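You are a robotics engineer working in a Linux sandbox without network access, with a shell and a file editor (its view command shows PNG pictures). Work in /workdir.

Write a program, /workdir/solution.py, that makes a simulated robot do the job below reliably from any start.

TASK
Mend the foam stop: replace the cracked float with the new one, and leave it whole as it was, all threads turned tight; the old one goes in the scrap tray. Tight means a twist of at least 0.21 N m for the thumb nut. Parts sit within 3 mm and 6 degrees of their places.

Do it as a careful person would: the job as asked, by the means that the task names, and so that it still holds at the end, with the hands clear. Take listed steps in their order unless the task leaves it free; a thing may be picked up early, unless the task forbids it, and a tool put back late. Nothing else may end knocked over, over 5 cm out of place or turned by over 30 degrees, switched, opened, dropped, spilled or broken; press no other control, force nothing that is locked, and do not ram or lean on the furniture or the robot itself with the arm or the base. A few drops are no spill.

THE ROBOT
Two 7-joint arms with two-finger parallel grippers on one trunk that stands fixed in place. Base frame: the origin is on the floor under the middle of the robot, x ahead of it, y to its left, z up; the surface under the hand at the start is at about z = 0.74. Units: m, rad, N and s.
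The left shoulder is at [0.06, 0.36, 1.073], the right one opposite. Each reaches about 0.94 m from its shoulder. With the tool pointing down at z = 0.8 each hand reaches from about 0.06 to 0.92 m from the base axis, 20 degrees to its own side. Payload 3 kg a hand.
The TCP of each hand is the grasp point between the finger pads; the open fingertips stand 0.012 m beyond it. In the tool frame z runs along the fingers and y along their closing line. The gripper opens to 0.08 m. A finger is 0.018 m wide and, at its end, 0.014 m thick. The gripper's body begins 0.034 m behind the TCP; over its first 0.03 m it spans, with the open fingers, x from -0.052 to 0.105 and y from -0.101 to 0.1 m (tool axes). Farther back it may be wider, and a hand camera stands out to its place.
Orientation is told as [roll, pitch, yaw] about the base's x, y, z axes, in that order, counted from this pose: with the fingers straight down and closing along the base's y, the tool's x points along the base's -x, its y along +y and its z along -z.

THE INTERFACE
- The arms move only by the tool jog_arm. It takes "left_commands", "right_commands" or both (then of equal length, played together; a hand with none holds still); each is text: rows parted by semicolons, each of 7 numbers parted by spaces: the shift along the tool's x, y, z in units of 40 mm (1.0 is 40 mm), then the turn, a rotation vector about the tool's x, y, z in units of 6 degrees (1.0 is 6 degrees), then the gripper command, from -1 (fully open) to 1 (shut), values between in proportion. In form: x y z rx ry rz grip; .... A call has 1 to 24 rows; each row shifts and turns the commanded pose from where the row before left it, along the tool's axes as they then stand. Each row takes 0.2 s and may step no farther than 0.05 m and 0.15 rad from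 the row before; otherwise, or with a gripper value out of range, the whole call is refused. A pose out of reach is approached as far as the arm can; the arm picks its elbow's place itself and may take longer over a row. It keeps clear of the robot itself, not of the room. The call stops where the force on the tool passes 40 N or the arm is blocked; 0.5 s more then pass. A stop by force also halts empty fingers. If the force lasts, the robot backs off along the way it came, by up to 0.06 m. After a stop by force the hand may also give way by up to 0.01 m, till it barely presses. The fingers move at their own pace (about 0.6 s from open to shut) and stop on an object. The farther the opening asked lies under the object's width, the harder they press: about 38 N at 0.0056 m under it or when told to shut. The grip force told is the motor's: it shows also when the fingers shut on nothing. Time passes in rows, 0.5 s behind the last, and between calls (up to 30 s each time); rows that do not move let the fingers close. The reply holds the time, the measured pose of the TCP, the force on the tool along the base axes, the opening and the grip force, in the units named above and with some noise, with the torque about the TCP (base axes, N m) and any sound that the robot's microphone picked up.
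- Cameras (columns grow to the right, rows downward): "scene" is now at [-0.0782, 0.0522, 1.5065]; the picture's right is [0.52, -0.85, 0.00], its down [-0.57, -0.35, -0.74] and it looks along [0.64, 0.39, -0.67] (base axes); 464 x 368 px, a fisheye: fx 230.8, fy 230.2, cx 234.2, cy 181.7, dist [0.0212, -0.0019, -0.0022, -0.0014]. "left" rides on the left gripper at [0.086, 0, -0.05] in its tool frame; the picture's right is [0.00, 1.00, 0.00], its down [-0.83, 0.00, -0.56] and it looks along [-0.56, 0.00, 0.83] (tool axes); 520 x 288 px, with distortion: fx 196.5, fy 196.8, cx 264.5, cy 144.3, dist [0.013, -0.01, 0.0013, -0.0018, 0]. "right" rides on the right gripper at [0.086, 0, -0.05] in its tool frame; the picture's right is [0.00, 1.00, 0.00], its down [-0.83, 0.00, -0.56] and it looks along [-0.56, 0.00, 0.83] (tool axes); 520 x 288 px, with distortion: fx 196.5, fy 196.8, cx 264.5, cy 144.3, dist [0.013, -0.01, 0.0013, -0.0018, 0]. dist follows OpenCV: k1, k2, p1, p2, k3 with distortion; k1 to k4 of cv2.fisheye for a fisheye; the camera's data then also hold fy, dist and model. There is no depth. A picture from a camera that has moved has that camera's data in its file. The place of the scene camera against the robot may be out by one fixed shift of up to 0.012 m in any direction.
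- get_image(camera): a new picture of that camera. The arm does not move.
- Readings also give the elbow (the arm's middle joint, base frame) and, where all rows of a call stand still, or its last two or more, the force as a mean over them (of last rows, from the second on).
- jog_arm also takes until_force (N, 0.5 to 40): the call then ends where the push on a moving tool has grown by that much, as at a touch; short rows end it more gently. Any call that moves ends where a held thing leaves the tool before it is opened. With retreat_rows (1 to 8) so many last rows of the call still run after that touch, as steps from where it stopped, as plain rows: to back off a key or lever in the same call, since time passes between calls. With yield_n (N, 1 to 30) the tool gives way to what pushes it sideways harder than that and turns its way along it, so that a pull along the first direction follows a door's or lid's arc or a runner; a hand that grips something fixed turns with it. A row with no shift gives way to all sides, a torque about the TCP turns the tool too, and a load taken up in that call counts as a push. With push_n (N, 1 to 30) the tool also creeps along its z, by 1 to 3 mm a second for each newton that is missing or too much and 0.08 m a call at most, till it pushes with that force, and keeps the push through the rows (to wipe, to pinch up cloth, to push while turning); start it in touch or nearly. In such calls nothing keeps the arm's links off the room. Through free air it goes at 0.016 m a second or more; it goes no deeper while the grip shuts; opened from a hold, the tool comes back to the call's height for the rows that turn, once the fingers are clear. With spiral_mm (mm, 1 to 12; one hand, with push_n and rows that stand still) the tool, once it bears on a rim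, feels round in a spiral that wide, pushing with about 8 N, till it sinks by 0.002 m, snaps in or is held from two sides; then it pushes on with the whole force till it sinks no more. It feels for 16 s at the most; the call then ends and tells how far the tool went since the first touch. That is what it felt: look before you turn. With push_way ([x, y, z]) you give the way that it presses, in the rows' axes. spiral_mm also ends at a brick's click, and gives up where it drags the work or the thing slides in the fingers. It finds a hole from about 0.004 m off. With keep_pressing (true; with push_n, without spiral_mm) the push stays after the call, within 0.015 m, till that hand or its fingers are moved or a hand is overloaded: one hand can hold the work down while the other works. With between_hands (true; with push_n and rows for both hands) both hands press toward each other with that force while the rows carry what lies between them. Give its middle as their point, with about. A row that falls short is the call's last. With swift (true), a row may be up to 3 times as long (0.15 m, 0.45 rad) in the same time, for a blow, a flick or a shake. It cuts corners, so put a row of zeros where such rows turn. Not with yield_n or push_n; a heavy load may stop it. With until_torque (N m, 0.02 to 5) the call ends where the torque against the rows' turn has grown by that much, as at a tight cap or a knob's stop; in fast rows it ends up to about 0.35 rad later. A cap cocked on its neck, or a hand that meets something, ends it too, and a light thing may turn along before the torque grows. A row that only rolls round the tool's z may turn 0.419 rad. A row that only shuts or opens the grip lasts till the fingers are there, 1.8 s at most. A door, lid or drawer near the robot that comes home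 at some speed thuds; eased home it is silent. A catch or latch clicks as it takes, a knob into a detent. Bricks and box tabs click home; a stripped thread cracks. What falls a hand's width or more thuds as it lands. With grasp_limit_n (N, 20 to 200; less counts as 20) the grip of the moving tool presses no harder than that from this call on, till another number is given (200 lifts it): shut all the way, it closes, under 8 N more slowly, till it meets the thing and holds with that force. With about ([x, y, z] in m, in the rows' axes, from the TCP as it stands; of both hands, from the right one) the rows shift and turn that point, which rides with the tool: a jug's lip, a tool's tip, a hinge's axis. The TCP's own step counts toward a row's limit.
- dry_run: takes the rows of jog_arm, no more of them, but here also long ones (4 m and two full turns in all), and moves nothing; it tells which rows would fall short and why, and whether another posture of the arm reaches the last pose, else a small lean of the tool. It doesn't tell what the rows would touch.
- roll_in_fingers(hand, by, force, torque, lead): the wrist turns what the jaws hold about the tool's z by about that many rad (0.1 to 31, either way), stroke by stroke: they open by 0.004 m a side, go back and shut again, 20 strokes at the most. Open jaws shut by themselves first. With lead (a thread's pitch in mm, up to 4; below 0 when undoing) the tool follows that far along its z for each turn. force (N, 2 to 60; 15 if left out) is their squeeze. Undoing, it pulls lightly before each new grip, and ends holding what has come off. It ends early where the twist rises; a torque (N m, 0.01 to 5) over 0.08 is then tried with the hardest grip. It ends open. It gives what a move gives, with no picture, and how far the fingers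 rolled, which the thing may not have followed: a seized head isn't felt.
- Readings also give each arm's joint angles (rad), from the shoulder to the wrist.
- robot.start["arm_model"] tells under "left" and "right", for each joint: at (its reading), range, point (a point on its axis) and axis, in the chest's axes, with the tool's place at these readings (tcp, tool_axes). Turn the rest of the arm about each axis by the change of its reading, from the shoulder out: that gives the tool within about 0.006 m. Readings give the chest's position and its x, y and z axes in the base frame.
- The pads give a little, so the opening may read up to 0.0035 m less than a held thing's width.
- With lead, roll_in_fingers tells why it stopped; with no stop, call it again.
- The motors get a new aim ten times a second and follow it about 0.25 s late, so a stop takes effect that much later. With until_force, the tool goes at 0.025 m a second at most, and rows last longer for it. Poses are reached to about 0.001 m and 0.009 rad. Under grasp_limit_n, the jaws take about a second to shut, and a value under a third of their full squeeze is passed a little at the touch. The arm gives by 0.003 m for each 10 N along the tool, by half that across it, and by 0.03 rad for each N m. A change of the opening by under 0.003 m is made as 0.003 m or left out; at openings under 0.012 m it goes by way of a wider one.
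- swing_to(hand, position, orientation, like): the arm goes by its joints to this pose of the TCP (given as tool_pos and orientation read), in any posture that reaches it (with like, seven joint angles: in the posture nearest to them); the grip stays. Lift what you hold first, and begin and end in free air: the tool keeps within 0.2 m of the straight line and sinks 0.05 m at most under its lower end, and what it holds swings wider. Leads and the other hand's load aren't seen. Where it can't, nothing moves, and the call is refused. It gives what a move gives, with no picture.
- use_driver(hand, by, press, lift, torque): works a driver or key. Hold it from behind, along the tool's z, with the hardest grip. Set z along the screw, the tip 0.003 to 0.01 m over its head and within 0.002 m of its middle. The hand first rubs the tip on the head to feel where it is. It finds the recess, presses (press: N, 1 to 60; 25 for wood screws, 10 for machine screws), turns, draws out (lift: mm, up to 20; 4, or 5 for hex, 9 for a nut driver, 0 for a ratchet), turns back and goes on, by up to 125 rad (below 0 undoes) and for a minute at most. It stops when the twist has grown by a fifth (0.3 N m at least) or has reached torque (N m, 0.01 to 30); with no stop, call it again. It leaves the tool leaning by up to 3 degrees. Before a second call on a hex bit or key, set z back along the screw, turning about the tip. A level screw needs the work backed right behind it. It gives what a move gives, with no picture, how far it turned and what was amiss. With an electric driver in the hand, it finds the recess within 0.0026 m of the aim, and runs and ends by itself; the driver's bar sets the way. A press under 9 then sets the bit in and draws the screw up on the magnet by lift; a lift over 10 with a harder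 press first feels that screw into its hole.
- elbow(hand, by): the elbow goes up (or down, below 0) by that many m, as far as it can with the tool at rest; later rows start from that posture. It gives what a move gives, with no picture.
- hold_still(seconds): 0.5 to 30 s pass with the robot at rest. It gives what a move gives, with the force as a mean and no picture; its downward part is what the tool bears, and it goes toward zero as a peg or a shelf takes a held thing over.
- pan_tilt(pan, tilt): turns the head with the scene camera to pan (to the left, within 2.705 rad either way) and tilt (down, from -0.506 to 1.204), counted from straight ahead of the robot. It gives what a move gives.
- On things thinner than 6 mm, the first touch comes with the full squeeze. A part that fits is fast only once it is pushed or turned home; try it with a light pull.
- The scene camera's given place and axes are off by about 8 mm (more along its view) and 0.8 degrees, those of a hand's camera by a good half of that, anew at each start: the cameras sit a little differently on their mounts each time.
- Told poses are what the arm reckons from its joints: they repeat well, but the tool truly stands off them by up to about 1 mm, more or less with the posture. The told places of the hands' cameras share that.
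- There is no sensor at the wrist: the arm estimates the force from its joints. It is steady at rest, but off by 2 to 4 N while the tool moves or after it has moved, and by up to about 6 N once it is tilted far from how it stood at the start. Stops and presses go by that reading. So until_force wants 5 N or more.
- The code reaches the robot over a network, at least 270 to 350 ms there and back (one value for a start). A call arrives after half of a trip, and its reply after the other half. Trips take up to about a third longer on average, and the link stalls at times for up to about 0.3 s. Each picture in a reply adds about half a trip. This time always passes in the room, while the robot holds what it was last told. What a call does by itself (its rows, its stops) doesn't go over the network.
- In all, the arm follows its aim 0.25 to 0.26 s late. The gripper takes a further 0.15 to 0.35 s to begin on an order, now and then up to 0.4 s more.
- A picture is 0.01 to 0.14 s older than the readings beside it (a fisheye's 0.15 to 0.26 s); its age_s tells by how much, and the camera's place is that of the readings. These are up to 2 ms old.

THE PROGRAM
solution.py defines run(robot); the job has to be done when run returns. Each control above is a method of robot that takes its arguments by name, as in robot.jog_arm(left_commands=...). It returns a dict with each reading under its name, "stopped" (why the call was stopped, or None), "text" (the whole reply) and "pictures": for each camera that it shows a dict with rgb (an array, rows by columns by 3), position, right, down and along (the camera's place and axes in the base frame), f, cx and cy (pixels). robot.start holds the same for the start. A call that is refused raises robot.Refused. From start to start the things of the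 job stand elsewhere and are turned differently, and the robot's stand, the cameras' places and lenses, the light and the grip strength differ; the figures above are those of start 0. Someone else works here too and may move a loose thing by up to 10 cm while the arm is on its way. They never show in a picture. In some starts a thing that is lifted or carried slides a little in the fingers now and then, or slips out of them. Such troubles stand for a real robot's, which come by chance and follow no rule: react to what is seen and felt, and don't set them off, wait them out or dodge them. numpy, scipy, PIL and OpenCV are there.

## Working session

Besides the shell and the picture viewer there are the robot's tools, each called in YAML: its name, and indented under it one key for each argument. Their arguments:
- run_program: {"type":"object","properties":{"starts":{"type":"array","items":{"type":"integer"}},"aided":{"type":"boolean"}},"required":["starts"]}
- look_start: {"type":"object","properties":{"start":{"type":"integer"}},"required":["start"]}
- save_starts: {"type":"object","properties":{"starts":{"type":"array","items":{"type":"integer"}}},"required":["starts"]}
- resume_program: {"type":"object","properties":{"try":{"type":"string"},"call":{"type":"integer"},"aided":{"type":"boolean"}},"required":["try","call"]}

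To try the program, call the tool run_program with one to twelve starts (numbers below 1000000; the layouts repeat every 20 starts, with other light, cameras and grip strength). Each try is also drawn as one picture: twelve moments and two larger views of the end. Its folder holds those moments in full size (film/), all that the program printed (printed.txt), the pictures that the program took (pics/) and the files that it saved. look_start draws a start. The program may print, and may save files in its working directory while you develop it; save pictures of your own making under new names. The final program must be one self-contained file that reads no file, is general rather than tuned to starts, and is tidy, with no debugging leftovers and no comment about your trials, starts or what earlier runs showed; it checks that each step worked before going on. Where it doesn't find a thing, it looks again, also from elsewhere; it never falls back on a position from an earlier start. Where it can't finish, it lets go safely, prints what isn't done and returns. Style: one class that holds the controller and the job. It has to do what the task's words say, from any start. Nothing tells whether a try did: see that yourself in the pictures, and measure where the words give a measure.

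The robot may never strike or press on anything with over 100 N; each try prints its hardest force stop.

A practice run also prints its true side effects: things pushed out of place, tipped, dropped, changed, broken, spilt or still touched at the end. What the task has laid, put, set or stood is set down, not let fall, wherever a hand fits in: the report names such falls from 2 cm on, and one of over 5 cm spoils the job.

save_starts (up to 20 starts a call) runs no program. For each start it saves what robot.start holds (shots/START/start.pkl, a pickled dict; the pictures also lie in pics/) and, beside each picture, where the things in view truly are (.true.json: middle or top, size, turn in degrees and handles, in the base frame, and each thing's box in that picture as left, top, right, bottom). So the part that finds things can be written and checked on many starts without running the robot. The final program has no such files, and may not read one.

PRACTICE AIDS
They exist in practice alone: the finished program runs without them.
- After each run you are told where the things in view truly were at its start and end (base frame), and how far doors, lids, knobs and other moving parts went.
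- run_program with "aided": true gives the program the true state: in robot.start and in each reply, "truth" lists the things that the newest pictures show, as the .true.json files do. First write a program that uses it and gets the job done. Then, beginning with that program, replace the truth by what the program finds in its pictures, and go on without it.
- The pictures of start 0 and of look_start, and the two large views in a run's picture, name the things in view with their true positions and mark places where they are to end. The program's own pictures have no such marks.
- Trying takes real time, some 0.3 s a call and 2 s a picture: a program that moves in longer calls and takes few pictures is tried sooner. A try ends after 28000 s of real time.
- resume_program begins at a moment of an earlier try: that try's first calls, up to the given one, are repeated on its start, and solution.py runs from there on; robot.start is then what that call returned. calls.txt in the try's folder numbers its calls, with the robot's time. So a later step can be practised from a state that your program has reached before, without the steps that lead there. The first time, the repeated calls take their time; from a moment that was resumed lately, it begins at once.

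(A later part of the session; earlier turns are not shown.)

```bash
cd /workdir && sed -n 770,1092p dev/main.py
```

```text
        self.table = np.mean([foot[2] for foot in self.rod.values()])
        for name in ("old", "tube", "head", "nut"):
            seat = self.rod["right"] + PARTS[name].seat * UP
            self.note(name, SimpleNamespace(centre=seat, axis=UP), sure=True, fitted=True)
        self.map_table(views)
        plate = np.mean([plan_view(view, 1 - 2 * view.cues["wood"], self.table + 0.004)[0] for view in views], axis=0)
        self.pipes = match_rectangle(plate, PLATE, gap(GRID, self.rod["right"]) < 0.006)[2]
        if not any(self.spot_tray(view) for view in views[::-1]):
            self.search(self.spot_tray, "scrap tray", foot)
        self.note("new", best_fit(self.spot(view, "new") for view in views))

    # Handling parts

    def grasps(self, name, to_fit):
        """Postures for taking a part from where it rests. A part that is to be fitted is best taken as it is
        fitted; failing that, so that it can be set down upright, or nearer to that, or at least elsewhere."""
        kind, part = PARTS[name], self.parts[name]
        on_rod = gap(part.centre, self.rod["right"]) < 0.015
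        floor = max(part.centre[2] - half_height(name, part.axis), self.table)
        upright, yaws = part.axis[2] > 0.95, None
        if abs(part.axis[2]) < 0.95:
            quarters = np.arange(0, 4, 1 if kind.half < 0.03 else 2)
            yaws = np.add.outer(heading(part.axis) + quarters * np.pi / 2, [0, -0.2, 0.2, -0.4, 0.4]).ravel()
        goal = self.tray.centre if name == "old" else self.rod["right"]
        postures = []
        for hand in SIDE:
            self.jaws[hand] = min(2 * kind.radius + (0.02 if yaws is None else 0.03), 0.08)
            far = ((gap(goal, SHOULDER[hand]) - 0.5) / 0.33) ** 4 + 0.3 * (hand == "left")
            for tilt in [kind.tilt] if on_rod else (0, TILT / 2, TILT, BACK_TILT):
                point = part.centre + kind.rise * upright * UP
                point[2] = max(point[2], floor + (0.019 if tilt else 0.015))
                if part.fitted:
                    point[:2] = self.rod[hand][:2]
                for cost, _, pose in self.postures(hand, point, tilt, yaws=yaws, cost=far):
                    axis = part.axis @ tool_axes(pose)
                    if upright:
                        cost += 5 * (tilt != kind.tilt) if to_fit else abs(tilt)
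                    else:
                        cost += 5 * abs(axis[1]) + 8 * (name != "old" and righting_tilt(name, tilt, axis)[1] is None)
                    postures.append((cost, hand, pose))
        return postures

    def approach(self, name, to_fit):
        """Brings a hand's open fingers around the part, and returns that hand."""
        kind = PARTS[name]
        for _ in range(5):
            planned = self.parts[name]
            hand, pose = self.choose(self.grasps(name, to_fit), f"the {kind.label}")
            self.travel(hand, self.hover(hand, pose))
            if planned.fitted:
                break
            self.confirm(hand, name)
            part = self.parts[name]
            if np.linalg.norm(part.centre - planned.centre) < 0.005 and part.axis @ planned.axis > 0.99:
                pose = shifted(pose, part.centre - planned.centre)
                break
        else:
            raise RuntimeError(f"the {kind.label} does not stay in one place")
        self.jog(hand, np.r_[pose[:2], self.aim[hand][2], pose[3:]], 0.01)
        for _ in range(2):
            self.lower(hand, self.aim[hand][2] - pose[2], 0.005)
            if self.aim[hand][2] < pose[2] + 0.002:
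                break
        if self.aim[hand][2] > pose[2] + 0.005:
            self.forget_loose_things()
            raise RuntimeError(f"something is in the way to the {kind.label}")
        if not planned.fitted:
            expected = self.parts[name].centre
            self.confirm(hand, name)
            offset = (self.parts[name].centre - expected) * [1, 1, 0]
            if np.linalg.norm(offset) > 0.005:
                raise RuntimeError(f"the {kind.label} has moved")
            if np.linalg.norm(offset) > 0.0015:
                self.jog(hand, shifted(self.aim[hand], offset), 0.003, until_force=6)
        return hand

    def forget_loose_things(self):
        """After an unexpected touch, whatever lies loose on the table has to be looked for again."""
        for name, part in self.parts.items():
            if part and not part.fitted and not (name == "old" and self.in_tray(name)):
                self.parts[name] = None

    def unscrew(self, hand):
        for _ in range(6):
            stopped = self.command(hand, "roll_in_fingers", hand=hand, by=-31, force=35, lead=-PITCH_MM)
            if "come off" in (stopped or ""):
                return
        raise RuntimeError("the thumb nut does not come off its thread")

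    def pick(self, name, to_fit):
        hand = self.approach(name, to_fit)
        kind, part, pose = PARTS[name], self.parts[name], self.measured(hand)
        centre = (part.centre - pose[:3]) @ tool_axes(pose) * [1, 0, 1]
        if name == "nut" and gap(part.centre, self.rod[hand]) < 0.005 and part.centre[2] < self.table + ROD_TOP + 0.006:
            self.note(name, part, sure=True)
            self.unscrew(hand)
            centre = kind.rise * UP
        self.set_jaws(hand, 0)
        self.parts[name] = None
        width, axis = self.state[f"{hand}_opening"], part.axis @ tool_axes(pose)
        endwise = abs(axis[1]) > 0.7
        if abs(width + 0.001 - 2 * (kind.half if endwise else kind.radius)) > 0.005:
            raise RuntimeError(f"the fingers have not got the {kind.label}")
        self.held = SimpleNamespace(hand=hand, name=name, width=width, centre=centre,
                                    axis=unit(axis * ([0, 1, 0] if endwise else [1, 0, 1])))
        self.rise(hand)
        self.inspect()

    def release(self):
        """Lets go of the part where it is, draws the hand away and looks how the part has come to rest."""
        hand, name, width = self.held.hand, self.held.name, self.held.width
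        centre, axis = self.load()
        self.held = None
        self.note(name, SimpleNamespace(centre=centre, axis=axis), sure=axis[2] > 0.995)
        self.set_jaws(hand, width + 0.015)
        self.rise(hand)
        self.confirm(hand, name)

    def resting_postures(self, place, tilt, cost=0.0):
        """Postures in which the held part rests on `place`."""
        held = self.held
        axis = tool_axes(np.array([0, 0, 0, 0, tilt, 0])) @ held.axis
        return self.postures(held.hand, place + half_height(held.name, axis) * UP, tilt, held.centre, cost=cost)

    def set_down(self, floor):
        """Lowers the held part till it rests at the height `floor`, and lets go."""
        hand, name = self.held.hand, self.held.name

        def height():
            centre, axis = self.load()
            return centre[2] - half_height(name, axis) - floor

        for _ in range(3):
            touched = self.lower(hand, max(height(), 0) + 0.008, 0.003)
            self.inspect()
            if touched and height() < 0.006:
                return self.release()
        self.forget_loose_things()
        raise RuntimeError(f"something is in the way under the {PARTS[name].label}")

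    def put_aside(self):
        """Sets the held part down on a bare place, as near to upright as its grip allows."""
        held = self.held
        tilt, _ = righting_tilt(held.name, self.aim[held.hand][4], held.axis)
        postures = [posture for cost, spot in self.free_spots(held.hand)
                    for posture in self.resting_postures(spot, tilt, cost)]
        hand, pose = self.choose(postures, f"a free place for the {PARTS[held.name].label}")
        self.travel(hand, self.hover(hand, pose))
        self.inspect()
        self.set_down(self.table)

    def put_in_tray(self):
        """Sets the held part down in the tray, whose place is looked at before and after."""
        held = self.held
        tray = self.search(self.spot_tray, "scrap tray", self.tray.centre)
        upright, _ = righting_tilt(held.name, self.aim[held.hand][4], held.axis)
        postures = [posture for tilt in {upright, self.aim[held.hand][4]} for x in (0, -0.02, 0.02)
                    for posture in self.resting_postures(tray.centre + tray.axes @ [x, 0, TRAY_FLOOR], tilt, 20 * abs(x))]
        try:
            hand, pose = self.choose(postures, "the scrap tray")
        except RuntimeError:
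            return self.put_aside()
        self.travel(hand, self.hover(hand, pose))
        self.inspect()
        self.set_down(self.table + TRAY_FLOOR)
        self.search(self.spot_tray, "scrap tray", tray.centre)

    def put_on_rod(self):
        """Lowers the held part over the rod into its seat, feeling for the way in where it bears on a rim."""
        held, kind = self.held, PARTS[self.held.name]
        tilt, quarters = righting_tilt(held.name, self.aim[held.hand][4], held.axis)
        if quarters != 0 or abs(tilt - kind.tilt) > 0.1:
            return self.put_aside()
        seat = self.rod[held.hand] + self.loose_seat(held.name) * UP
        hand, pose = self.choose(self.postures(held.hand, seat, tilt, held.centre), "the rod")
        self.travel(hand, self.hover(hand, pose))
        self.inspect()
        pose[4], _ = righting_tilt(held.name, tilt, held.axis)
        pose[:3] = seat - tool_axes(pose) @ held.centre
        self.jog(hand, self.hover(hand, pose), 0.01)
        for feel in (False, False, True, False, True, False):
            if feel:
                self.command(hand, "jog_arm", **self.rows(hand, np.array([self.aim[hand]] * 3)), push_n=8, spiral_mm=4,
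                             push_way=[float(value) for value in -tool_axes(self.aim[hand])[2]])
            else:
                self.lower(hand, self.load()[0][2] - seat[2] + 0.005, 0.003)
            self.inspect()
            if self.load()[0][2] < seat[2] + 0.0033:
                return self.release()
        raise RuntimeError(f"the {kind.label} does not go onto its seat")

    @staticmethod
    def loose_seat(name):
        """The height to which a part sinks on the rod by itself."""
        return PARTS[name].seat + THREAD * (name == "nut")

    def is_aside(self, name):
        part = self.parts[name]
        return part.axis[2] > 0.98 and gap(part.centre, self.rod["right"]) > 0.1 and not self.in_tray(name, -0.02)

    def in_tray(self, name, margin=0.012):
        offset = (self.parts[name].centre - self.tray.centre) @ self.tray.axes
        return np.all(np.abs(offset[:2]) < np.array(TRAY) / 2 - margin) and offset[2] < TRAY_HEIGHT + 0.005

    def is_on_rod(self, name):
        part = self.parts[name]
        return (gap(part.centre, self.rod["right"]) < 0.005 and part.axis[2] > 0.99
                and part.centre[2] < self.table + self.loose_seat(name) + 0.004)

    def recover(self):
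        """Gets the hands back into free air after a step has gone wrong."""
        self.failures.append(self.chosen)
        for hand in SIDE:
            if self.jaws[hand] == 0 and not (self.held and self.held.hand == hand):
                self.set_jaws(hand, max(self.state[f"{hand}_opening"] + 0.015, 0.045))
                self.command(hand, "hold_still", seconds=2)
            self.rise(hand)

    def bring(self, name, put, arrived):
        """Moves a part by `put` till `arrived` holds for where it is seen, whatever happens to it on the way."""
        label, last_seen, troubled = PARTS[name].label, self.rod["right"], False
        for _ in range(14):
            try:
                if troubled:
                    troubled = False
                    self.recover()
                if not self.held:
                    if not self.parts[name]:
                        self.note(name, self.search(lambda view: self.spot(view, name), label, last_seen))
                    if arrived(name):
                        return
                    last_seen = self.parts[name].centre
                    self.pick(name, put == self.put_on_rod)
                put()
            except RuntimeError as trouble:
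                print(f"Trying again: {trouble}.")
                troubled = True
                last_seen = min(self.aim.values(), key=lambda pose: pose[2])[:3]
        raise RuntimeError(f"the {label} could not be brought to its place")

    # The job

    def refit(self, name):
        self.bring(name, self.put_on_rod, self.is_on_rod)
        self.note(name, self.parts[name], sure=True, fitted=True)

    def nip_up(self, hand):
        """Turns the nut on with the hardest grip; returns the twist that it stood."""
        pose = self.aim[hand].copy()
        pose[5] = heading(pose[:2] - SHOULDER[hand]) - 0.6 * SIDE[hand]
        self.move(hand, pose)
        self.set_jaws(hand, 0, force=200)
        slack, twists = self.state[f"{hand}_ft_torque"][2], []
        for _ in range(4):
            self.jog(hand, self.aim[hand] - [0, 0, 0, 0, 0, 0.09], 1, 0.03, until_torque=0.6)
            twists.append(self.state[f"{hand}_ft_torque"][2] - slack)
        self.set_jaws(hand, 0.05)
        return np.median(twists)

    def tighten(self):
        """Runs the nut down its thread, and checks that it is home and stands the twist asked for."""
        kind = PARTS["nut"]
        for _ in range(3):
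            hand = self.approach("nut", True)
            for _ in range(5):
                if self.command(hand, "roll_in_fingers", hand=hand, by=31, force=15, lead=PITCH_MM, torque=0.3):
                    break
            twist = self.nip_up(hand)
            self.rise(hand)
            view = self.look(hand)
            nut = best_fit(self.fit_resting(view, "nut", self.rod[hand] + height * UP, UP)
                           for height in (kind.seat, kind.seat + THREAD))
            if nut:
                self.note("nut", nut, sure=True, fitted=True)
                if twist > TIGHT and nut.centre[2] < self.rod[hand][2] + kind.seat + 0.002:
                    return
        raise RuntimeError("the thumb nut does not turn tight")

    def clear_hands(self):
        """Sets down what is still held, and takes both hands away."""
        try:
            self.recover()
            if self.held:
                self.put_aside()
        except (RuntimeError, self.robot.Refused) as trouble:
            print(f"While letting go: {trouble}.")
        if self.held:
            hand, self.held = self.held.hand, None
            self.lower(hand, self.aim[hand][2] - self.table, 0.004)
            self.set_jaws(hand, 0.08)
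            self.rise(hand)
        for hand in sorted(SIDE, key=lambda hand: self.aim[hand][2]) if self.rod else ():
            self.park(hand)

    def run(self):
        steps = [
            ("finding the things", self.survey),
            ("taking off the nut", lambda: self.bring("nut", self.put_aside, self.is_aside)),
            ("taking off the head", lambda: self.bring("head", self.put_aside, self.is_aside)),
            ("taking off the tube", lambda: self.bring("tube", self.put_aside, self.is_aside)),
            ("scrapping the cracked float", lambda: self.bring("old", self.put_in_tray, self.in_tray)),
            ("fitting the new float", lambda: self.refit("new")),
            ("refitting the tube", lambda: self.refit("tube")),
            ("refitting the head", lambda: self.refit("head")),
            ("refitting the nut", lambda: self.refit("nut")),
            ("tightening the nut", self.tighten),
        ]
        troubles = (RuntimeError, LookupError, self.robot.Refused)
        try:
            while steps:
                steps[0][1]()
                steps.pop(0)
            print("The foam stop is mended, and the cracked float lies in the scrap tray.")
        except troubles as trouble:
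            print(f"Stopped: {trouble}. Not done: {', '.join(title for title, _ in steps)}.")
        try:
            self.clear_hands()
        except troubles as trouble:
            print(f"The hands are not clear: {trouble}.")


def run(robot):
    FoamStopJob(robot).run()
```

```bash
cd /workdir && cat dev/wrap.py dev/build.sh dev/log.sh dev/off.py dev/ed.py; cat dev/t16.py; ls runs | tail -30
```

```text
# ---- development wrapper (not part of the final program)
import time as _time
np.set_printoptions(precision=4, suppress=True, linewidth=220)
_TN = {v.label: k for k, v in PARTS.items()}


_ARM = []; _LOOKS = []


class _Spy:
    def __init__(self, robot):
        self._r = robot; self.start = robot.start; self.Refused = robot.Refused; self.n = 0; self.truth = {}; self.t = 0; self.npic = 0
        self._upd(robot.start)
    def _upd(self, r):
        self.t = r.get('time_s', self.t)
        for t in r.get('truth') or []:
            if 'centre' in t: self.truth[_TN.get(t['name'], t['name'])] = t
    def __getattr__(self, k):
        f = getattr(self._r, k)
        def g(**kw):
            self.n += 1
            if self.n > 700: raise SystemError('too many calls')
            r = f(**kw); self._upd(r)
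            if 'right_elbow' in r: _ARM.append({k2: r[k2] for k2 in r if k2.endswith(('elbow', 'angles', 'tool_pos', 'orientation'))})
            if k == 'dry_run':
                if 'fall short' in r['text']: print('   dry', r['text'][:200].replace('\n', ' '))
            elif r.get('stopped') and 'as much as was asked' not in r['stopped']: print(f'   [{self.n} t={self.t:.0f}] {k} stopped: {r["stopped"]}')
            return r
        return g


def _err(j, name, centre):
    t = j.robot.truth.get(name)
    return '' if t is None else f' err(mm) {np.round(1000 * (centre - np.array(t["centre"])), 1)} tilt {t.get("tilt")} yaw {t.get("yaw")}'


def _trace(name, after=None):
    f = getattr(FoamStopJob, name)
    def g(self, *a, **k):
        args = ' '.join(str(x) for x in a if isinstance(x, (str, bool)))
        if not after: print(f'[{self.robot.n} t={self.robot.t:.0f}] {name} {args}')
        r = f(self, *a, **k)
        if after: print(f'[{self.robot.n} t={self.robot.t:.0f}]   {name} {args}: {after(self, r, *a)}')
        return r
    setattr(FoamStopJob, name, g)


def _part(j, name):
    p = j.parts[name]
    return 'None' if not p else f'{p.centre} ax {p.axis} sure {p.sure}' + _err(j, name, p.centre)


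_bf = best_fit
_last = [None, None]
def best_fit(fits, least=SEEN):
    fits = list(fits); r = _bf(fits, least)
    _last[1] = _last[0]; _last[0] = round(max([f.score for f in fits if f] + [0]), 2)
    return r


for _n in ('pick', 'put_aside', 'put_in_tray', 'put_on_rod', 'tighten', 'recover', 'clear_hands', 'search', 'unscrew', 'release'): _trace(_n)
_trace('confirm', lambda j, r, hand, name: f'sc {_last[0]} ' + _part(j, name))
_trace('inspect', lambda j, r: f'{j.held.name} sc {_last[1]} {_last[0]} c {1000 * j.held.centre} ax {j.held.axis}' + _err(j, j.held.name, j.load()[0]))
_trace('calibrate', lambda j, r, hand: f'{len(r)} views mount {j.mount[hand]} rod {j.rod[hand]}' + _err(j, 'nut', j.rod[hand] + 0.153 * UP))
_trace('survey', lambda j, r: f'table {j.table:.4f} pipes {np.degrees(j.pipes):.0f} new {_last[0]} {_part(j, "new")}')
_trace('spot_tray', lambda j, r, v: 'None' if not r else f'{r.centre} {np.degrees(heading(r.axes[:, 0])):.0f}' + _err(j, 'scrap tray', r.centre))
_trace('choose', lambda j, r, ps, purpose: f'{r[0]} {r[1]} cost {[round(float(p[0]), 2) for p in ps if p[2] is r[1]]} of {len(ps)}')
_trace('nip_up', lambda j, r, hand: f'{r:.3f}')
_trace('lower', lambda j, r, hand, d, s: f'by {d:.4f} touched {r} z {j.aim[hand][2]:.4f} F {j.state[hand + "_ft_force"]}')


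_look = FoamStopJob.look
def _look2(self, hand):
    n0 = len(_PICS); v = _look(self, hand)
    _LOOKS.append(dict(n=self.robot.n, hand=hand, pic=_PICS.pop(), pose=self.measured(hand), opening=v.opening, mount=self.mount[hand], truth=dict(self.robot.truth), held=self.held and dict(vars(self.held)), step=self._k))
    return v
FoamStopJob.look = _look2
_PICS = []; _mv = make_view
def make_view(p, *a):
    _PICS.append({**p, 'rgb': cv2.imencode('.png', p['rgb'])[1]}); return _mv(p, *a)

RESUME = None
import pickle as _pk


def _step(name):
    f = getattr(FoamStopJob, name)
    def g(self, *a):
        if getattr(self, '_in', False): return f(self, *a)
        self._k = getattr(self, '_k', 0) + 1
        if RESUME and self._k < RESUME[1]: return
        if RESUME and self._k == RESUME[1]:
            d = _pk.load(open(f'/workdir/runs/{RESUME[0]}/step{self._k}.pkl', 'rb')); self.robot.n = d.pop('n'); vars(self).update(d)
        print(f'=== step {self._k} {name} {a[:1]} at call {self.robot.n}')
        _pk.dump({**{k: v for k, v in vars(self).items() if k not in ('robot', 'state')}, 'n': self.robot.n}, open(f'step{self._k}.pkl', 'wb'))
        self._in = True
        try: return f(self, *a)
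        finally: self._in = False
    setattr(FoamStopJob, name, g)


for _n in ('survey', 'bring', 'refit', 'tighten'): _step(_n)


def run(robot):
    try:
        FoamStopJob(_Spy(robot)).run()
    except Exception:
        import traceback; print(traceback.format_exc())
    _pk.dump((_ARM, _LOOKS), open('data.pkl', 'wb'))
    print('\n' * 3000)
#!/bin/sh
cd /workdir; cat dev/main.py dev/wrap.py "$@" > solution.py; python -c "import ast;ast.parse(open('solution.py').read())"
#!/bin/sh
grep -v '^$' /workdir/runs/$1/printed.txt | grep -v 'a view of the nut' | cut -c1-${2:-200}
import sys; sys.path.insert(0,'/workdir/dev')
from io_ import load,truth
import glob,json,time,pickle
from main import *
import main
np.set_printoptions(precision=4,suppress=True,linewidth=220)
CAM=np.array([[0,1,0],[-0.8280,0,-0.5607],[-0.5607,0,0.8280]])
def V(f,opening=0.08):
    p=load(f); A=np.array([p['right'],p['down'],p['along']]); tool=A.T@CAM
    tcp=p['position']-tool@np.array([0.086,0,-0.05])
    pose=np.r_[tcp,Rotation.from_matrix(tool*[-1,1,-1]).as_euler('xyz')]
    v=make_view(p,pose,opening); v.rgb=p['rgb']; return v
def draw(view,items,size=300,margin=12):
    allp=[];F=[]
    for name,c,a in items:
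        fr=frame_of(a); local,across,px,w=find_edges(view,name,c,fr,2)
        m=project(view,c+local@fr.T); allp.append(m); F.append((m,px,w))
    allp=np.concatenate(allp); allp=allp[allp[:,0]>-500]
    if not len(allp): allp=np.array([[0,0],[520,288]])
    mid=(allp.min(0)+allp.max(0))/2; half=(allp.max(0)-allp.min(0)).max()/2+margin; s=size/(2*half)
    M=np.array([[s,0,size/2-s*mid[0]],[0,s,size/2-s*mid[1]]])
    im=cv2.warpAffine(view.rgb,M,(size,size),flags=cv2.INTER_CUBIC)
    for m,px,w in F:
        for a,b,k in zip(m,px,w):
            cv2.circle(im,tuple(int(q) for q in np.round(M@[*a,1])),1,(0,255,0) if k>0.4 and np.linalg.norm(a-b)<1 else (255,0,0),-1)
    return im
def mont(ims,cols,out='/workdir/pics/a.png'):
    h,w=ims[0].shape[:2]; M=np.zeros((h*((len(ims)+cols-1)//cols),w*cols,3),np.uint8)
    for i,im in enumerate(ims): M[(i//cols)*h:(i//cols+1)*h,(i%cols)*w:(i%cols+1)*w]=im
    cv2.imwrite(out,M[:,:,::-1])
def job(i=0):
    return FoamStopJob(SimpleNamespace(start=pickle.load(open(f'/workdir/shots/{i%20}/start.pkl','rb'))))
def mapim(j,T=None):
    im=np.zeros(GRID.shape[:2]+(3,),np.uint8); im[...,1]=np.clip(j.wood_room*1500,0,255); im[...,0]=(j.tall_room<=0)*200; im[...,2]=j.surface*90
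    px=lambda p:(int((p[1]+0.7)/CELL),int((p[0]-0.12)/CELL))
    if T:
        for n,t in T.items():
            if 'centre' not in t: continue
            c=np.array(t['centre']); R=turn(np.radians(t['yaw'])*UP); s=np.array(t['size'])/2
            cv2.polylines(im,[np.array([px(c+R@(s*[a,b,0])) for a,b in ((1,1),(-1,1),(-1,-1),(1,-1))])],True,(255,255,255),1)
    if j.rod:
        for o in j.obstacles(): cv2.circle(im,px(o),max(1,int(o[3]/CELL)),(255,255,0),1)
    return im[::-1,::-1]
def J(run,k):
    j=job(0); d=pickle.load(open(f'/workdir/runs/{run}/step{k}.pkl','rb')); d.pop('n'); vars(j).update(d); j.run_=run; return j
def W(j,pic,opening=0.08):
    v=V(f'/workdir/runs/{j.run_}/pics/{pic}.png',opening); return remount(v,j.mount[pic.split('_')[1]])
def big(im,s=300): return cv2.resize(im,(s,s))
def looks(run):
    return pickle.load(open(f'/workdir/runs/{run}/data.pkl','rb'))[1]
def LV(l):
    p={**l['pic'],'rgb':cv2.imdecode(l['pic']['rgb'],1)}
    v=remount(make_view(p,l['pose'],l['opening']),l['mount']); v.rgb=p['rgb']; return v
def runs(pat): return sorted(x.split('/')[-2] for x in glob.glob(f'/workdir/runs/{pat}/data.pkl'))
class Ed:
    def __init__(s,p='/workdir/dev/main.py'): s.p=p; s.s=open(p).read()
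    def rep(s,a,b):
        assert s.s.count(a)==1,(s.s.count(a),a)
        s.s=s.s.replace(a,b)
    def method(s,name,new,indent='    '):
        import re
        m=re.search(r'^'+indent+r'def '+name+r'\(.*?(?=^\n+(?:'+indent+r'(?:def |@|# )|def |class |# ))',s.s,re.S|re.M)
        assert m,name
        s.s=s.s[:m.start()]+new+s.s[m.end():]
    def save(s): open(s.p,'w').write(s.s)
# spot: detection and false hits
from off import *
import collections
R=collections.defaultdict(list); FP=collections.defaultdict(list)
part=int(sys.argv[2])
for run in runs(sys.argv[1])[part::2]:
    L=looks(run)
    for i,l in list(enumerate(L))[12::3]:
        if l['step']<2: continue
        j=J(run,l['step']); v=LV(l)
        if l['held']: continue
        for name in PARTS:
            t=l['truth'].get(name)
            if not t: continue
            c=np.array(t['centre']); onrod=gap(c,j.rod['right'])<0.01
            j.parts={n:SimpleNamespace(centre=np.array(l['truth'][n]['centre']),axis=UP) if n in l['truth'] and n!=name else None for n in PARTS}
            if onrod: continue
            vis=in_sight(v,c+circle(PARTS[name].radius,0,8))[1].all() and np.linalg.norm(c-v.eye)<0.4
            log=[]; fr=j.fit_resting
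            j.fit_resting=lambda *a:(log.append(fr(*a)),log[-1])[1]
            f=j.spot(v,name); del j.fit_resting
            fp=max([(g.score,tuple(g.centre.round(3))) for g in log if gap(g.centre,c)>0.025]+[(0,None)],key=lambda a:a[0])
            FP[name].append((fp[0],run[-2:],i,fp[1]))
            if vis:
                ok=f is not None and gap(f.centre,c)<0.008
                R[name].append((ok,ok and (f.axis[2]>0.98 or PARTS[name].reversible and f.axis[2]<-0.98)==(t['tilt']<5),run[-2:],i,round(np.linalg.norm(c-v.eye),2)))
for n in PARTS:
    print(n,len(R[n]),'missed',[r[2:] for r in R[n] if not r[0]],'wrong axis',[r[2:] for r in R[n] if r[0] and not r[1]])
    print('   false',[(round(float(a[0]),2),a[1],a[2],np.array(a[3])) for a in sorted(FP[n],key=lambda a:-a[0])[:5]])
008_start4
009_start4
010_start4
011_start21
011_start23
011_start25
011_start26
011_start27
011_start28
011_start29
011_start32
012_start4
013_start4
014_start40
015_start40
015_start41
015_start43
015_start45
016_start40
016_start42
016_start43
016_start44
016_start45
016_start46
016_start47
016_start48
016_start49
016_start50
016_start51
016_start52
```

```bash
cd /workdir && dev/log.sh 016_start51 190 | head -150
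```

```text
=== step 1 survey () at call 0
[25 t=34]   calibrate left: 5 views mount [-0.0027  0.0041  0.0065  0.0031  0.0029  0.0013] rod [0.5757 0.1006 0.7404] err(mm) [0.7 0.6 0.4] tilt 0 yaw -90.0
[46 t=69]   calibrate right: 5 views mount [-0.0068 -0.0009 -0.0021 -0.0006  0.0032 -0.0033] rod [0.5756 0.0993 0.7395] err(mm) [ 0.6 -0.7 -0.5] tilt 0 yaw -90.0
[46 t=69]   spot_tray : [ 0.678 -0.061  0.74 ] 96 err(mm) [  3.   1. -14.] tilt 0 yaw -82.0
[46 t=69]   survey : table 0.7400 pipes 90 new 0.75 [0.6559 0.2139 0.7589] ax [0. 0. 1.] sure False err(mm) [ 0.9 -2.1 -0.1] tilt 0 yaw -23.0
=== step 2 bring ('nut',) at call 46
[46 t=69] pick nut False
[49 t=80]   choose the thumb nut: left [ 0.5757  0.1006  0.8975  0.      0.     -0.4661] cost [0.32] of 42
[53 t=92]   lower left: by 0.0852 touched False z 0.8976 F [-0.8, -1.3, 2.6]
[53 t=92] unscrew left
   [56 t=282] roll_in_fingers stopped: it has come off its thread and is still held
[59 t=285]   inspect : nut sc 0.59 0.62 c [-0.0096 -0.      4.9768] ax [-0.001  0.    -1.   ] err(mm) [ 0.4 -0.1 -0.3] tilt 1 yaw 9.0
[59 t=285] put_aside 
[60 t=285]   choose a free place for the thumb nut: left [ 0.561   0.287   0.7549  0.     -0.001  -0.4065] cost [0.92] of 315
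[63 t=293]   inspect : nut sc 0.5 0.54 c [-0.0073  0.      5.3138] ax [-0.001  0.    -1.   ] err(mm) [ 0.9  0.6 -0.4] tilt 1 yaw -88.0
[64 t=298]   lower left: by 0.0476 touched True z 0.7550 F [0.0, -0.5, 2.4]
[65 t=298]   inspect : nut sc 0.57 0.58 c [-0.0112  0.      5.2965] ax [-0.001  0.    -1.   ] err(mm) [ 0.2  0.5 -0.3] tilt 1 yaw -88.0
[65 t=298] release 
[68 t=303]   confirm left nut: sc 0.77 [0.5607 0.2865 0.7501] ax [0. 0. 1.] sure True err(mm) [0.7 0.5 0.1] tilt 0 yaw -88.0
=== step 3 bring ('head',) at call 68
[68 t=303] pick head False
[69 t=303]   choose the chamber head: left [ 0.5757  0.1006  0.8725  0.      0.     -0.4661] cost [0.31] of 42
[73 t=315]   lower left: by 0.0853 touched False z 0.8727 F [-0.9, -1.3, 1.8]
[76 t=320]   inspect : head sc 0.45 0.49 c [-0.0314  0.      4.0458] ax [ 0.003 -0.    -1.   ] err(mm) [ 1.4  0.8 -0.7] tilt 0 yaw -90.0
[76 t=320] put_aside 
[77 t=320]   choose a free place for the chamber head: left [ 0.498 -0.07   0.757  0.     0.003 -1.038] cost [1.08] of 315
[80 t=326]   inspect : head sc 0.45 0.51 c [-0.0381  0.      4.3748] ax [ 0.003 -0.    -1.   ] err(mm) [ 0.3 -0.7 -1. ] tilt 0 yaw -122.0
[81 t=330]   lower left: by 0.0479 touched True z 0.7564 F [-0.4, -1.7, 1.2]
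[82 t=330]   inspect : head sc 0.48 0.51 c [-0.0434  0.      4.2742] ax [ 0.003 -0.    -1.   ] err(mm) [ 1.2 -0.4 -0.9] tilt 0 yaw -122.0
[82 t=330] release 
[85 t=335]   confirm left head: sc 0.83 [ 0.4986 -0.07    0.7526] ax [0. 0. 1.] sure True err(mm) [ 1.6  0.  -0.4] tilt 0 yaw -122.0
=== step 4 bring ('tube',) at call 85
[85 t=335] pick tube False
[88 t=342]   choose the sight tube: right [0.5756 0.0993 0.8485 0.     0.87   2.8221] cost [1.24] of 42
[92 t=356]   lower right: by 0.1083 touched False z 0.8483 F [0.9, 1.4, 0.2]
[95 t=362]   inspect : tube sc 0.35 0.36 c [-18.4234   0.      15.7389] ax [ 0.7624  0.     -0.6471] err(mm) [ 1.  -0.7 -1.9] tilt 0 yaw -90.0
[95 t=362] put_aside 
[96 t=362]   choose a free place for the sight tube: right [0.4349 0.056  0.8042 0.     0.867  2.6698] cost [1.17] of 302
[99 t=367]   inspect : tube sc 0.46 0.5 c [-19.7337   0.      16.9098] ax [ 0.7624  0.     -0.6471] err(mm) [ 0.8 -0.4 -2.7] tilt 0 yaw -99.0
[100 t=372]   lower right: by 0.0462 touched True z 0.8030 F [0.8, 1.0, 0.4]
[101 t=372]   inspect : tube sc 0.5 0.5 c [-18.924    0.      16.2158] ax [ 0.7624  0.     -0.6471] err(mm) [ 0.6 -0.1 -1.9] tilt 0 yaw -99.0
[101 t=372] release 
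[104 t=377]   confirm right tube: sc 0.68 [0.435  0.0564 0.7781] ax [0. 0. 1.] sure True err(mm) [ 1.  -0.6 -1.9] tilt 0 yaw -99.0
=== step 5 bring ('old',) at call 104
[104 t=377] pick old False
[105 t=377]   choose the cracked float: right [0.5756 0.0993 0.8195 0.     0.87   2.8221] cost [1.04] of 42
[110 t=390]   lower right: by 0.1373 touched False z 0.8196 F [-0.2, 1.1, 0.6]
[113 t=395]   inspect : old sc 0.61 0.65 c [-9.1651  0.      4.844 ] ax [ 0.765   0.     -0.6441] err(mm) [ 1.  -0.4 -2.3] tilt 0 yaw -90.0
[113 t=395] put_in_tray 
[113 t=395] search scrap tray
[114 t=395]   choose a place to look from: right [ 0.5119 -0.0032  0.8882  0.      0.8702  2.8068] cost [0.24] of 21
[117 t=400]   spot_tray : [ 0.675 -0.064  0.74 ] 96 err(mm) [  0.  -2. -14.] tilt 0 yaw -82.0
[118 t=400]   choose the scrap tray: right [ 0.6771 -0.0647  0.7731  0.      0.8698  2.8048] cost [1.9] of 74
[122 t=407]   inspect : old sc 0.63 0.66 c [-9.2709  0.      4.914 ] ax [ 0.765   0.     -0.6441] err(mm) [ 0.4 -0.2 -2.4] tilt 0 yaw -91.0
[123 t=412]   lower right: by 0.0486 touched True z 0.7712 F [2.2, 0.6, 1.6]
[124 t=412]   inspect : old sc 0.6 0.67 c [-8.6923  0.      4.3439] ax [ 0.765   0.     -0.6441] err(mm) [ 0.6 -0.8 -1.3] tilt 0 yaw -91.0
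[124 t=412] release 
[127 t=417]   confirm right old: sc 0.65 [ 0.6745 -0.0645  0.7617] ax [0. 0. 1.] sure True err(mm) [ 0.5 -0.5 -1.3] tilt 0 yaw -91.0
[127 t=417] search scrap tray
[128 t=417]   choose a place to look from: right [ 0.6108 -0.0415  0.9597  0.      0.3     2.8048] cost [0.07] of 42
[131 t=421]   spot_tray : [ 0.678 -0.061  0.74 ] 96 err(mm) [  0.   1. -14.] tilt 0 yaw -83.0
=== step 6 refit ('new',) at call 131
[131 t=421] pick new True
[134 t=429]   choose the new float: left [0.6559 0.2139 0.7659 0.     0.87   1.0686] cost [1.2] of 110
[137 t=436]   confirm left new: sc 0.73 [0.6556 0.2168 0.7589] ax [0. 0. 1.] sure True err(mm) [ 0.6  0.8 -0.1] tilt 0 yaw -23.0
[139 t=443]   lower left: by 0.0852 touched False z 0.7658 F [-0.7, -1.3, 2.0]
[140 t=443]   confirm left new: sc 0.6 [0.6561 0.2171 0.7578] ax [0. 0. 1.] sure True err(mm) [ 1.1  1.1 -1.2] tilt 0 yaw -23.0
[143 t=448]   inspect : new sc 0.58 0.62 c [-7.5707 -0.      3.642 ] ax [ 0.7617 -0.     -0.6479] err(mm) [ 0.8  1.4 -2.1] tilt 0 yaw -22.0
[143 t=448] put_on_rod 
[144 t=448]   choose the rod: left [ 0.5767  0.1025  0.8205  0.      0.866  -2.0369] cost [0.29] of 21
[148 t=460]   inspect : new sc 0.33 0.74 c [-6.55    0.      4.4818] ax [ 0.7617 -0.     -0.6479] err(mm) [ 0.2  0.7 -0.7] tilt 0 yaw 160.0
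[151 t=473]   lower left: by 0.1338 touched True z 0.8187 F [0.6, -0.7, 0.2]
[152 t=473]   inspect : new sc 0.47 0.58 c [-6.1307  0.      4.0482] ax [ 0.7617 -0.     -0.6479] err(mm) [ 0.4  0.6 -0.6] tilt 0 yaw 160.0
[152 t=473] release 
[155 t=479]   confirm left new: sc 0.55 [0.576  0.0993 0.8139] ax [0. 0. 1.] sure True err(mm) [1.  0.3 1.9] tilt 0 yaw 160.0
=== step 7 refit ('tube',) at call 155
[155 t=479] pick tube True
[158 t=485]   choose the sight tube: right [0.435  0.0564 0.8021 0.     0.87   2.1467] cost [0.27] of 155
[161 t=492]   confirm right tube: sc 0.68 [0.4347 0.0563 0.7782] ax [0. 0. 1.] sure True err(mm) [ 0.7 -0.7 -1.8] tilt 0 yaw -99.0
[163 t=498]   lower right: by 0.0852 touched False z 0.8024 F [1.0, -0.3, 2.1]
[164 t=498]   confirm right tube: sc 0.51 [0.4341 0.0566 0.7784] ax [0. 0. 1.] sure True err(mm) [ 0.1 -0.4 -1.6] tilt 0 yaw -99.0
[167 t=503]   inspect : tube sc 0.51 0.51 c [-19.3782   0.      16.6992] ax [ 0.765   0.     -0.6441] err(mm) [-0.  -0.7 -2.7] tilt 0 yaw -98.0
[167 t=503] put_on_rod 
[168 t=503]   choose the rod: right [0.5753 0.0994 0.8501 0.     0.871  2.8221] cost [0.57] of 21
[171 t=508]   inspect : tube sc 0.3 0.37 c [-20.2087   0.      17.4453] ax [ 0.765   0.     -0.6441] err(mm) [ 0.1  0.6 -3.6] tilt 0 yaw -58.0
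[174 t=522]   lower right: by 0.1426 touched False z 0.8467 F [0.8, -0.6, 3.8]
[175 t=522]   inspect : tube sc 0.31 0.32 c [-19.2996   0.      16.7153] ax [ 0.765   0.     -0.6441] err(mm) [-0.3 -0.6 -2.6] tilt 0 yaw -58.0
[175 t=522] release 
[178 t=528]   confirm right tube: sc 0.49 [0.5757 0.0998 0.822 ] ax [0. 0. 1.] sure True err(mm) [ 0.7 -1.2 -3. ] tilt 0 yaw -58.0
=== step 8 refit ('head',) at call 178
[178 t=528] pick head True
[179 t=528]   choose the chamber head: right [ 0.4986 -0.07    0.7556  0.      0.      1.8932] cost [0.19] of 158
[182 t=534]   confirm right head: sc 0.78 [ 0.4977 -0.0704  0.7518] ax [0. 0. 1.] sure True err(mm) [ 0.7 -0.4 -1.2] tilt 0 yaw -122.0
[184 t=540]   lower right: by 0.0855 touched False z 0.7550 F [-0.5, 0.3, 0.0]
[185 t=540]   confirm right head: sc 0.51 [ 0.4973 -0.0695  0.751 ] ax [0. 0. 1.] sure True err(mm) [ 0.3  0.5 -2. ] tilt 0 yaw -122.0
[188 t=546]   inspect : head sc 0.38 0.46 c [-0.8117 -0.      4.4974] ax [ 0. -0. -1.] err(mm) [-0.1 -0.3 -1.5] tilt 0 yaw -122.0
[188 t=546] put_on_rod 
[189 t=546]   choose the rod: right [0.5757 0.0985 0.874  0.     0.     1.7749] cost [0.19] of 21
[192 t=551]   inspect : head sc 0.39 0.46 c [-0.8228  0.      4.4335] ax [ 0. -0. -1.] err(mm) [ 0.2  0.5 -1.7] tilt 0 yaw -129.0
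[194 t=559]   lower right: by 0.0706 touched False z 0.8725 F [-1.5, -1.3, 4.5]
[195 t=559]   inspect : head sc 0.35 0.45 c [-0.8272  0.      4.36  ] ax [ 0. -0. -1.] err(mm) [-0.6  0.9 -1.9] tilt 0 yaw -129.0
[195 t=559] release 
[198 t=564]   confirm right head: sc 0.77 [0.5755 0.0997 0.8673] ax [0. 0. 1.] sure True err(mm) [-0.5 -0.3 -2.7] tilt 0 yaw -129.0
=== step 9 refit ('nut',) at call 198
[198 t=564] pick nut True
[201 t=571]   choose the thumb nut: left [ 0.5607  0.2865  0.7551  0.      0.     -0.4075] cost [0.31] of 155
[204 t=577]   confirm left nut: sc 0.74 [0.5603 0.2866 0.7505] ax [0. 0. 1.] sure True err(mm) [0.3 0.6 0.5] tilt 0 yaw -88.0
[206 t=584]   lower left: by 0.0847 touched False z 0.7552 F [1.0, -0.4, 0.6]
Trying again: the thumb nut is not seen where it was.
[207 t=584] recover 
[208 t=587] search thumb nut
[209 t=587]   choose a place to look from: left [ 0.6228  0.2596  0.9597  0.      0.3    -0.4076] cost [0.03] of 42
[212 t=591] pick nut True
[213 t=591]   choose the thumb nut: left [ 0.5901  0.3767  0.755   0.      0.     -0.4922] cost [0.31] of 163
[216 t=596]   confirm left nut: sc 0.78 [0.5902 0.3773 0.7503] ax [0. 0. 1.] sure True err(mm) [0.2 0.3 0.3] tilt 0 yaw -86.0
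[218 t=604]   lower left: by 0.0846 touched False z 0.7551 F [-0.2, 0.6, 0.9]
[219 t=604]   confirm left nut: sc 0.59 [0.5895 0.3775 0.7499] ax [0. 0. 1.] sure True err(mm) [-0.5  0.5 -0.1] tilt 0 yaw -86.0
[222 t=610]   inspect : nut sc 0.6 0.66 c [0.3829 0.     4.3713] ax [ 0.002 -0.    -1.   ] err(mm) [-0.4  0.2  0.1] tilt 0 yaw -86.0
[222 t=610] put_on_rod 
[223 t=610]   choose the rod: left [ 0.5761  0.1004  0.9048  0.      0.002  -0.4661] cost [0.01] of 21
[226 t=616]   inspect : nut sc 0.54 0.56 c [ 0.3692 -0.      4.4368] ax [ 0.002 -0.    -1.   ] err(mm) [-0.   0.5  0.4] tilt 0 yaw -84.0
[228 t=622]   lower left: by 0.0445 touched True z 0.9056 F [0.8, -0.5, 1.9]
[229 t=622]   inspect : nut sc 0.6 0.6 c [0.3642 0.     5.2619] ax [ 0.002 -0.    -1.   ] err(mm) [0.3 0.4 0.3] tilt 0 yaw -76.0
[229 t=622] release 
[232 t=626]   confirm left nut: sc 0.75 [0.5756 0.1006 0.9006] ax [0. 0. 1.] sure True err(mm) [0.6 0.6 0.6] tilt 0 yaw -76.0
=== step 10 tighten () at call 232
[232 t=626] tighten 
[233 t=626]   choose the thumb nut: left [ 0.5757  0.1006  0.9056  0.      0.     -0.4661] cost [0.31] of 42
[236 t=634]   lower left: by 0.0850 touched False z 0.9055 F [-0.6, 0.2, 1.7]
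   [239 t=797] roll_in_fingers stopped: the twist at the wrist rose to the torque asked for
[246 t=814]   nip_up left: 0.235
The foam stop is mended, and the cracked float lies in the scrap tray.
[248 t=816] clear_hands 
[248 t=816] recover 
```

```bash
cd /workdir && for s in 40 42 43 44 45 46 47 48 49 50 51 52; do echo "== $s"; grep -E "Trying again|Stopped|mended|nip_up|left out|Error" runs/016_start$s/printed.txt | cut -c1-170; done
```

```text
== 40
[236 t=742]   nip_up right: 0.230
The foam stop is mended, and the cracked float lies in the scrap tray.
== 42
Trying again: the sight tube is not seen where it was.
Trying again: something is in the way to the new float.
Trying again: the sight tube is not seen where it was.
Trying again: the sight tube is not seen where it was.
Trying again: the sight tube is not seen where it was.
Trying again: the chamber head is not seen where it was.
Stopped: the chamber head is nowhere to be seen. Not done: refitting the head, refitting the nut, tightening the nut.
== 43
Trying again: the new float has slipped out of the fingers.
Trying again: the new float has slipped out of the fingers.
[261 t=799]   nip_up right: 0.215
The foam stop is mended, and the cracked float lies in the scrap tray.
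== 44
Trying again: the new float has slipped out of the fingers.
[241 t=744]   nip_up right: 0.095
[256 t=780]   nip_up right: 0.365
The foam stop is mended, and the cracked float lies in the scrap tray.
== 45
Trying again: the cracked float has slipped out of the fingers.
Trying again: the cracked float has slipped out of the fingers.
== 46
Trying again: something is in the way under the cracked float.
[288 t=824]   nip_up left: 0.315
The foam stop is mended, and the cracked float lies in the scrap tray.
== 47
Trying again: the thumb nut has moved.
[237 t=756]   nip_up left: 0.300
The foam stop is mended, and the cracked float lies in the scrap tray.
== 48
Trying again: something is in the way under the cracked float.
[280 t=828]   nip_up left: 0.475
The foam stop is mended, and the cracked float lies in the scrap tray.
== 49
[233 t=760]   nip_up left: 0.435
The foam stop is mended, and the cracked float lies in the scrap tray.
== 50
[227 t=739]   nip_up right: -0.010
[241 t=773]   nip_up right: 0.190
[256 t=809]   nip_up right: 0.385
The foam stop is mended, and the cracked float lies in the scrap tray.
== 51
Trying again: the thumb nut is not seen where it was.
[246 t=814]   nip_up left: 0.235
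The foam stop is mended, and the cracked float lies in the scrap tray.
== 52
[224 t=734]   nip_up right: 0.375
The foam stop is mended, and the cracked float lies in the scrap tray.
```

```bash
cd /workdir && grep -l -i -E "slipped|left the tool" runs/*/printed.txt | while read f; do echo "== $f"; grep -i -E "slipped|left the tool" $f | cut -c1-160; done; sed -n '/=== step 10/,$p' runs/016_start50/printed.txt | grep -v '^$' | cut -c1-200; tail -25 runs/016_start50/calls.txt | cut -c1-260
```

```text
== runs/011_start32/printed.txt
   STOP z0.9500 30.1 [0.3439, 0.0496, 0.9081] 0.0141 ['stopped in row 4 (left hand): the held thing left the tool; the commanded pose is now the measured one']
== runs/015_start40/printed.txt
   [59 t=274] jog_arm stopped: stopped in row 20 (right hand): the held thing left the tool; the commanded pose is now the measured one
Trying again: the thumb nut has slipped out of the fingers.
== runs/015_start43/printed.txt
   [227 t=546] jog_arm stopped: stopped in row 5 (right hand): the held thing left the tool; the commanded pose is now the measured one
Trying again: the cracked float has slipped out of the fingers.
== runs/015_start45/printed.txt
   [96 t=339] jog_arm stopped: stopped in row 9 (right hand): the held thing left the tool; the commanded pose is now the measured one
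Trying again: the sight tube has slipped out of the fingers.
== runs/016_start43/printed.txt
   [138 t=422] jog_arm stopped: stopped in row 4 (right hand): the held thing left the tool; the commanded pose is now the measured one
Trying again: the new float has slipped out of the fingers.
   [155 t=447] jog_arm stopped: stopped in row 8 (right hand): the held thing left the tool; the commanded pose is now the measured one
Trying again: the new float has slipped out of the fingers.
== runs/016_start44/printed.txt
   [136 t=403] jog_arm stopped: stopped in row 5 (right hand): the held thing left the tool; the commanded pose is now the measured one
Trying again: the new float has slipped out of the fingers.
== runs/016_start45/printed.txt
   [108 t=368] jog_arm stopped: stopped in row 11 (right hand): the held thing left the tool; the commanded pose is now the measured one
Trying again: the cracked float has slipped out of the fingers.
   [125 t=394] jog_arm stopped: stopped in row 4 (right hand): the held thing left the tool; the commanded pose is now the measured one
Trying again: the cracked float has slipped out of the fingers.
=== step 10 tighten () at call 213
[213 t=558] tighten 
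[214 t=558]   choose the thumb nut: right [0.5749 0.0495 0.9052 0.     0.     2.5045] cost [0.14] of 42
[217 t=566]   lower right: by 0.0850 touched False z 0.9055 F [0.5, -1.9, 3.0]
   [220 t=726] roll_in_fingers stopped: the twist at the wrist rose to the torque asked for
[227 t=739]   nip_up right: -0.010
[230 t=741]   choose the thumb nut: right [0.5749 0.0495 0.8975 0.     0.     0.9337] cost [0.12] of 42
[233 t=749]   lower right: by 0.0852 touched False z 0.8977 F [-0.7, -1.3, 1.9]
   [234 t=761] roll_in_fingers stopped: the twist at the wrist rose to the torque asked for
[241 t=773]   nip_up right: 0.190
[244 t=775]   choose the thumb nut: right [0.5749 0.0495 0.8977 0.     0.     0.9337] cost [0.12] of 42
[248 t=784]   lower right: by 0.0849 touched False z 0.8978 F [-0.2, -2.9, 1.1]
   [249 t=797] roll_in_fingers stopped: the twist at the wrist rose to the torque asked for
[256 t=809]   nip_up right: 0.385
The foam stop is mended, and the cracked float lies in the scrap tray.
[258 t=811] clear_hands 
[258 t=811] recover 
236 764.8 s jog_arm
237 767.0 s jog_arm
238 768.7 s jog_arm
239 770.4 s jog_arm
240 771.8 s jog_arm
241 773.2 s jog_arm
242 775.1 s jog_arm
243 775.4 s get_image
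244 776.0 s dry_run
245 777.6 s jog_arm
246 778.6 s jog_arm
247 779.7 s jog_arm
248 784.0 s jog_arm
249 797.2 s roll_in_fingers
250 798.7 s jog_arm
251 800.6 s jog_arm
252 802.7 s jog_arm
253 804.4 s jog_arm
254 806.1 s jog_arm
255 807.6 s jog_arm
256 809.0 s jog_arm
257 810.9 s jog_arm
258 811.2 s get_image
259 813.1 s jog_arm
260 816.7 s jog_arm
```

```bash
cd /workdir && dev/log.sh 016_start45 190 | sed -n '/=== step 5/,$p'; ls runs/016_start45; ls runs/016_start45/film
```

```text
=== step 5 bring ('old',) at call 100
[100 t=350] pick old False
[101 t=350]   choose the cracked float: right [0.5258 0.0507 0.8191 0.     0.87   2.817 ] cost [0.91] of 36
[105 t=359]   lower right: by 0.1370 touched True z 0.8926 F [0.6, 1.0, -1.9]
[106 t=363]   lower right: by 0.0735 touched False z 0.8192 F [1.0, -0.1, -0.5]
   [108 t=368] jog_arm stopped: stopped in row 11 (right hand): the held thing left the tool; the commanded pose is now the measured one
Trying again: the cracked float has slipped out of the fingers.
[108 t=368] recover 
[111 t=373] search cracked float
[112 t=373]   choose a place to look from: right [0.4625 0.0718 0.9594 0.     0.3    2.8151] cost [0.03] of 42
[115 t=377] pick old False
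[116 t=377]   choose the cracked float: right [0.5247 0.0499 0.8192 0.     0.87   2.2937] cost [0.95] of 38
[119 t=381]   confirm right old: sc 0.51 [0.5258 0.0501 0.8112] ax [0. 0. 1.] sure True err(mm) [ 0.8  0.1 -0.8] tilt 0 yaw -89.0
[122 t=390]   lower right: by 0.1372 touched False z 0.8193 F [3.0, 1.5, -1.1]
[123 t=390]   confirm right old: sc 0.56 [0.5254 0.0501 0.8101] ax [0. 0. 1.] sure True err(mm) [ 0.4  0.1 -1.9] tilt 0 yaw -89.0
   [125 t=394] jog_arm stopped: stopped in row 4 (right hand): the held thing left the tool; the commanded pose is now the measured one
Trying again: the cracked float has slipped out of the fingers.
[125 t=394] recover 
[128 t=401] search cracked float
[129 t=401]   choose a place to look from: right [0.4822 0.0995 0.9594 0.     0.3    2.2893] cost [0.03] of 42
[132 t=404] pick old False
[133 t=404]   choose the cracked float: right [0.5256 0.0515 0.8195 0.     0.87   1.7711] cost [1.24] of 36
[136 t=409]   confirm right old: sc 0.48 [0.5265 0.0507 0.8116] ax [0. 0. 1.] sure True err(mm) [ 1.5 -0.3 -0.4] tilt 0 yaw -92.0
[139 t=418]   lower right: by 0.1367 touched False z 0.8195 F [0.7, 0.5, -1.9]
Traceback (most recent call last):
  File "solution.py", line 1197, in run
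    FoamStopJob(_Spy(robot)).run()
    ~~~~~~~~~~~~~~~~~~~~~~~~~~~~^^
  File "solution.py", line 1076, in run
    steps[0][1]()
    ~~~~~~~~~~~^^
  File "solution.py", line 1066, in <lambda>
    ("scrapping the cracked float", lambda: self.bring("old", self.put_in_tray, self.in_tray)),
                                            ~~~~~~~~~~^^^^^^^^^^^^^^^^^^^^^^^^^^^^^^^^^^^^^^^
  File "solution.py", line 1187, in g
    try: return f(self, *a)
                ~^^^^^^^^^^
  File "solution.py", line 998, in bring
    self.pick(name, put == self.put_on_rod)
    ~~~~~~~~~^^^^^^^^^^^^^^^^^^^^^^^^^^^^^^
  File "solution.py", line 1132, in g
    r = f(self, *a, **k)
  File "solution.py", line 856, in pick
    hand = self.approach(name, to_fit)
  File "solution.py", line 834, in approach
    self.confirm(hand, name)
    ~~~~~~~~~~~~^^^^^^^^^^^^
  File "solution.py", line 1132, in g
    r = f(self, *a, **k)
  File "solution.py", line 656, in confirm
    other = None if found and found.score > 0.5 and part.axis[2] > 0.98 and part.sure else self.spot(view, name)
                                                                                           ~~~~~~~~~^^^^^^^^^^^^
  File "solution.py", line 644, in spot
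    first = best_fit((self.fit_resting(view, name, *pose) for pose in poses), least=0.25)
  File "solution.py", line 1146, in best_fit
    fits = list(fits); r = _bf(fits, least)
  File "solution.py", line 644, in <genexpr>
    first = best_fit((self.fit_resting(view, name, *pose) for pose in poses), least=0.25)
                      ~~~~~~~~~~~~~~~~^^^^^^^^^^^^^^^^^^^
  File "solution.py", line 633, in fit_resting
    return fit_part(view, name, centre, axis, (0.003, 0.003, 0.005, 0.05, 0.05, 0.05))
  File "solution.py", line 380, in fit_part
    x, score = fit_edges(lambda x: [(view, name, *pose(x))], np.array(spread))
               ~~~~~~~~~^^^^^^^^^^^^^^^^^^^^^^^^^^^^^^^^^^^^^^^^^^^^^^^^^^^^^^
  File "solution.py", line 352, in fit_edges
    found = [find_edges(*item, reach) for item in scene(x)]
             ~~~~~~~~~~^^^^^^^^^^^^^^
  File "solution.py", line 331, in find_edges
    lab, cue = sample(view.lab, lines), sample(view.cues[name], lines)
               ~~~~~~^^^^^^^^^^^^^^^^^
  File "solution.py", line 219, in sample
    return cv2.remap(image, at[..., 0], at[..., 1], cv2.INTER_LINEAR, borderMode=cv2.BORDER_REPLICATE)
           ~~~~~~~~~^^^^^^^^^^^^^^^^^^^^^^^^^^^^^^^^^^^^^^^^^^^^^^^^^^^^^^^^^^^^^^^^^^^^^^^^^^^^^^^^^^
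cv2.error: OpenCV(4.12.0) /io/opencv/modules/imgproc/src/imgwarp.cpp:1703: error: (-215:Assertion failed) !_map1.empty() in function 'remap'
calls.txt
data.pkl
film
film.png
pics
printed.txt
solution.py
step1.pkl
step2.pkl
step3.pkl
step4.pkl
step5.pkl
00_0s.png
01_12s.png
02_22s.png
03_42s.png
04_54s.png
05_68s.png
06_144s.png
07_268s.png
08_301s.png
09_354s.png
10_394s.png
11_419s.png
```

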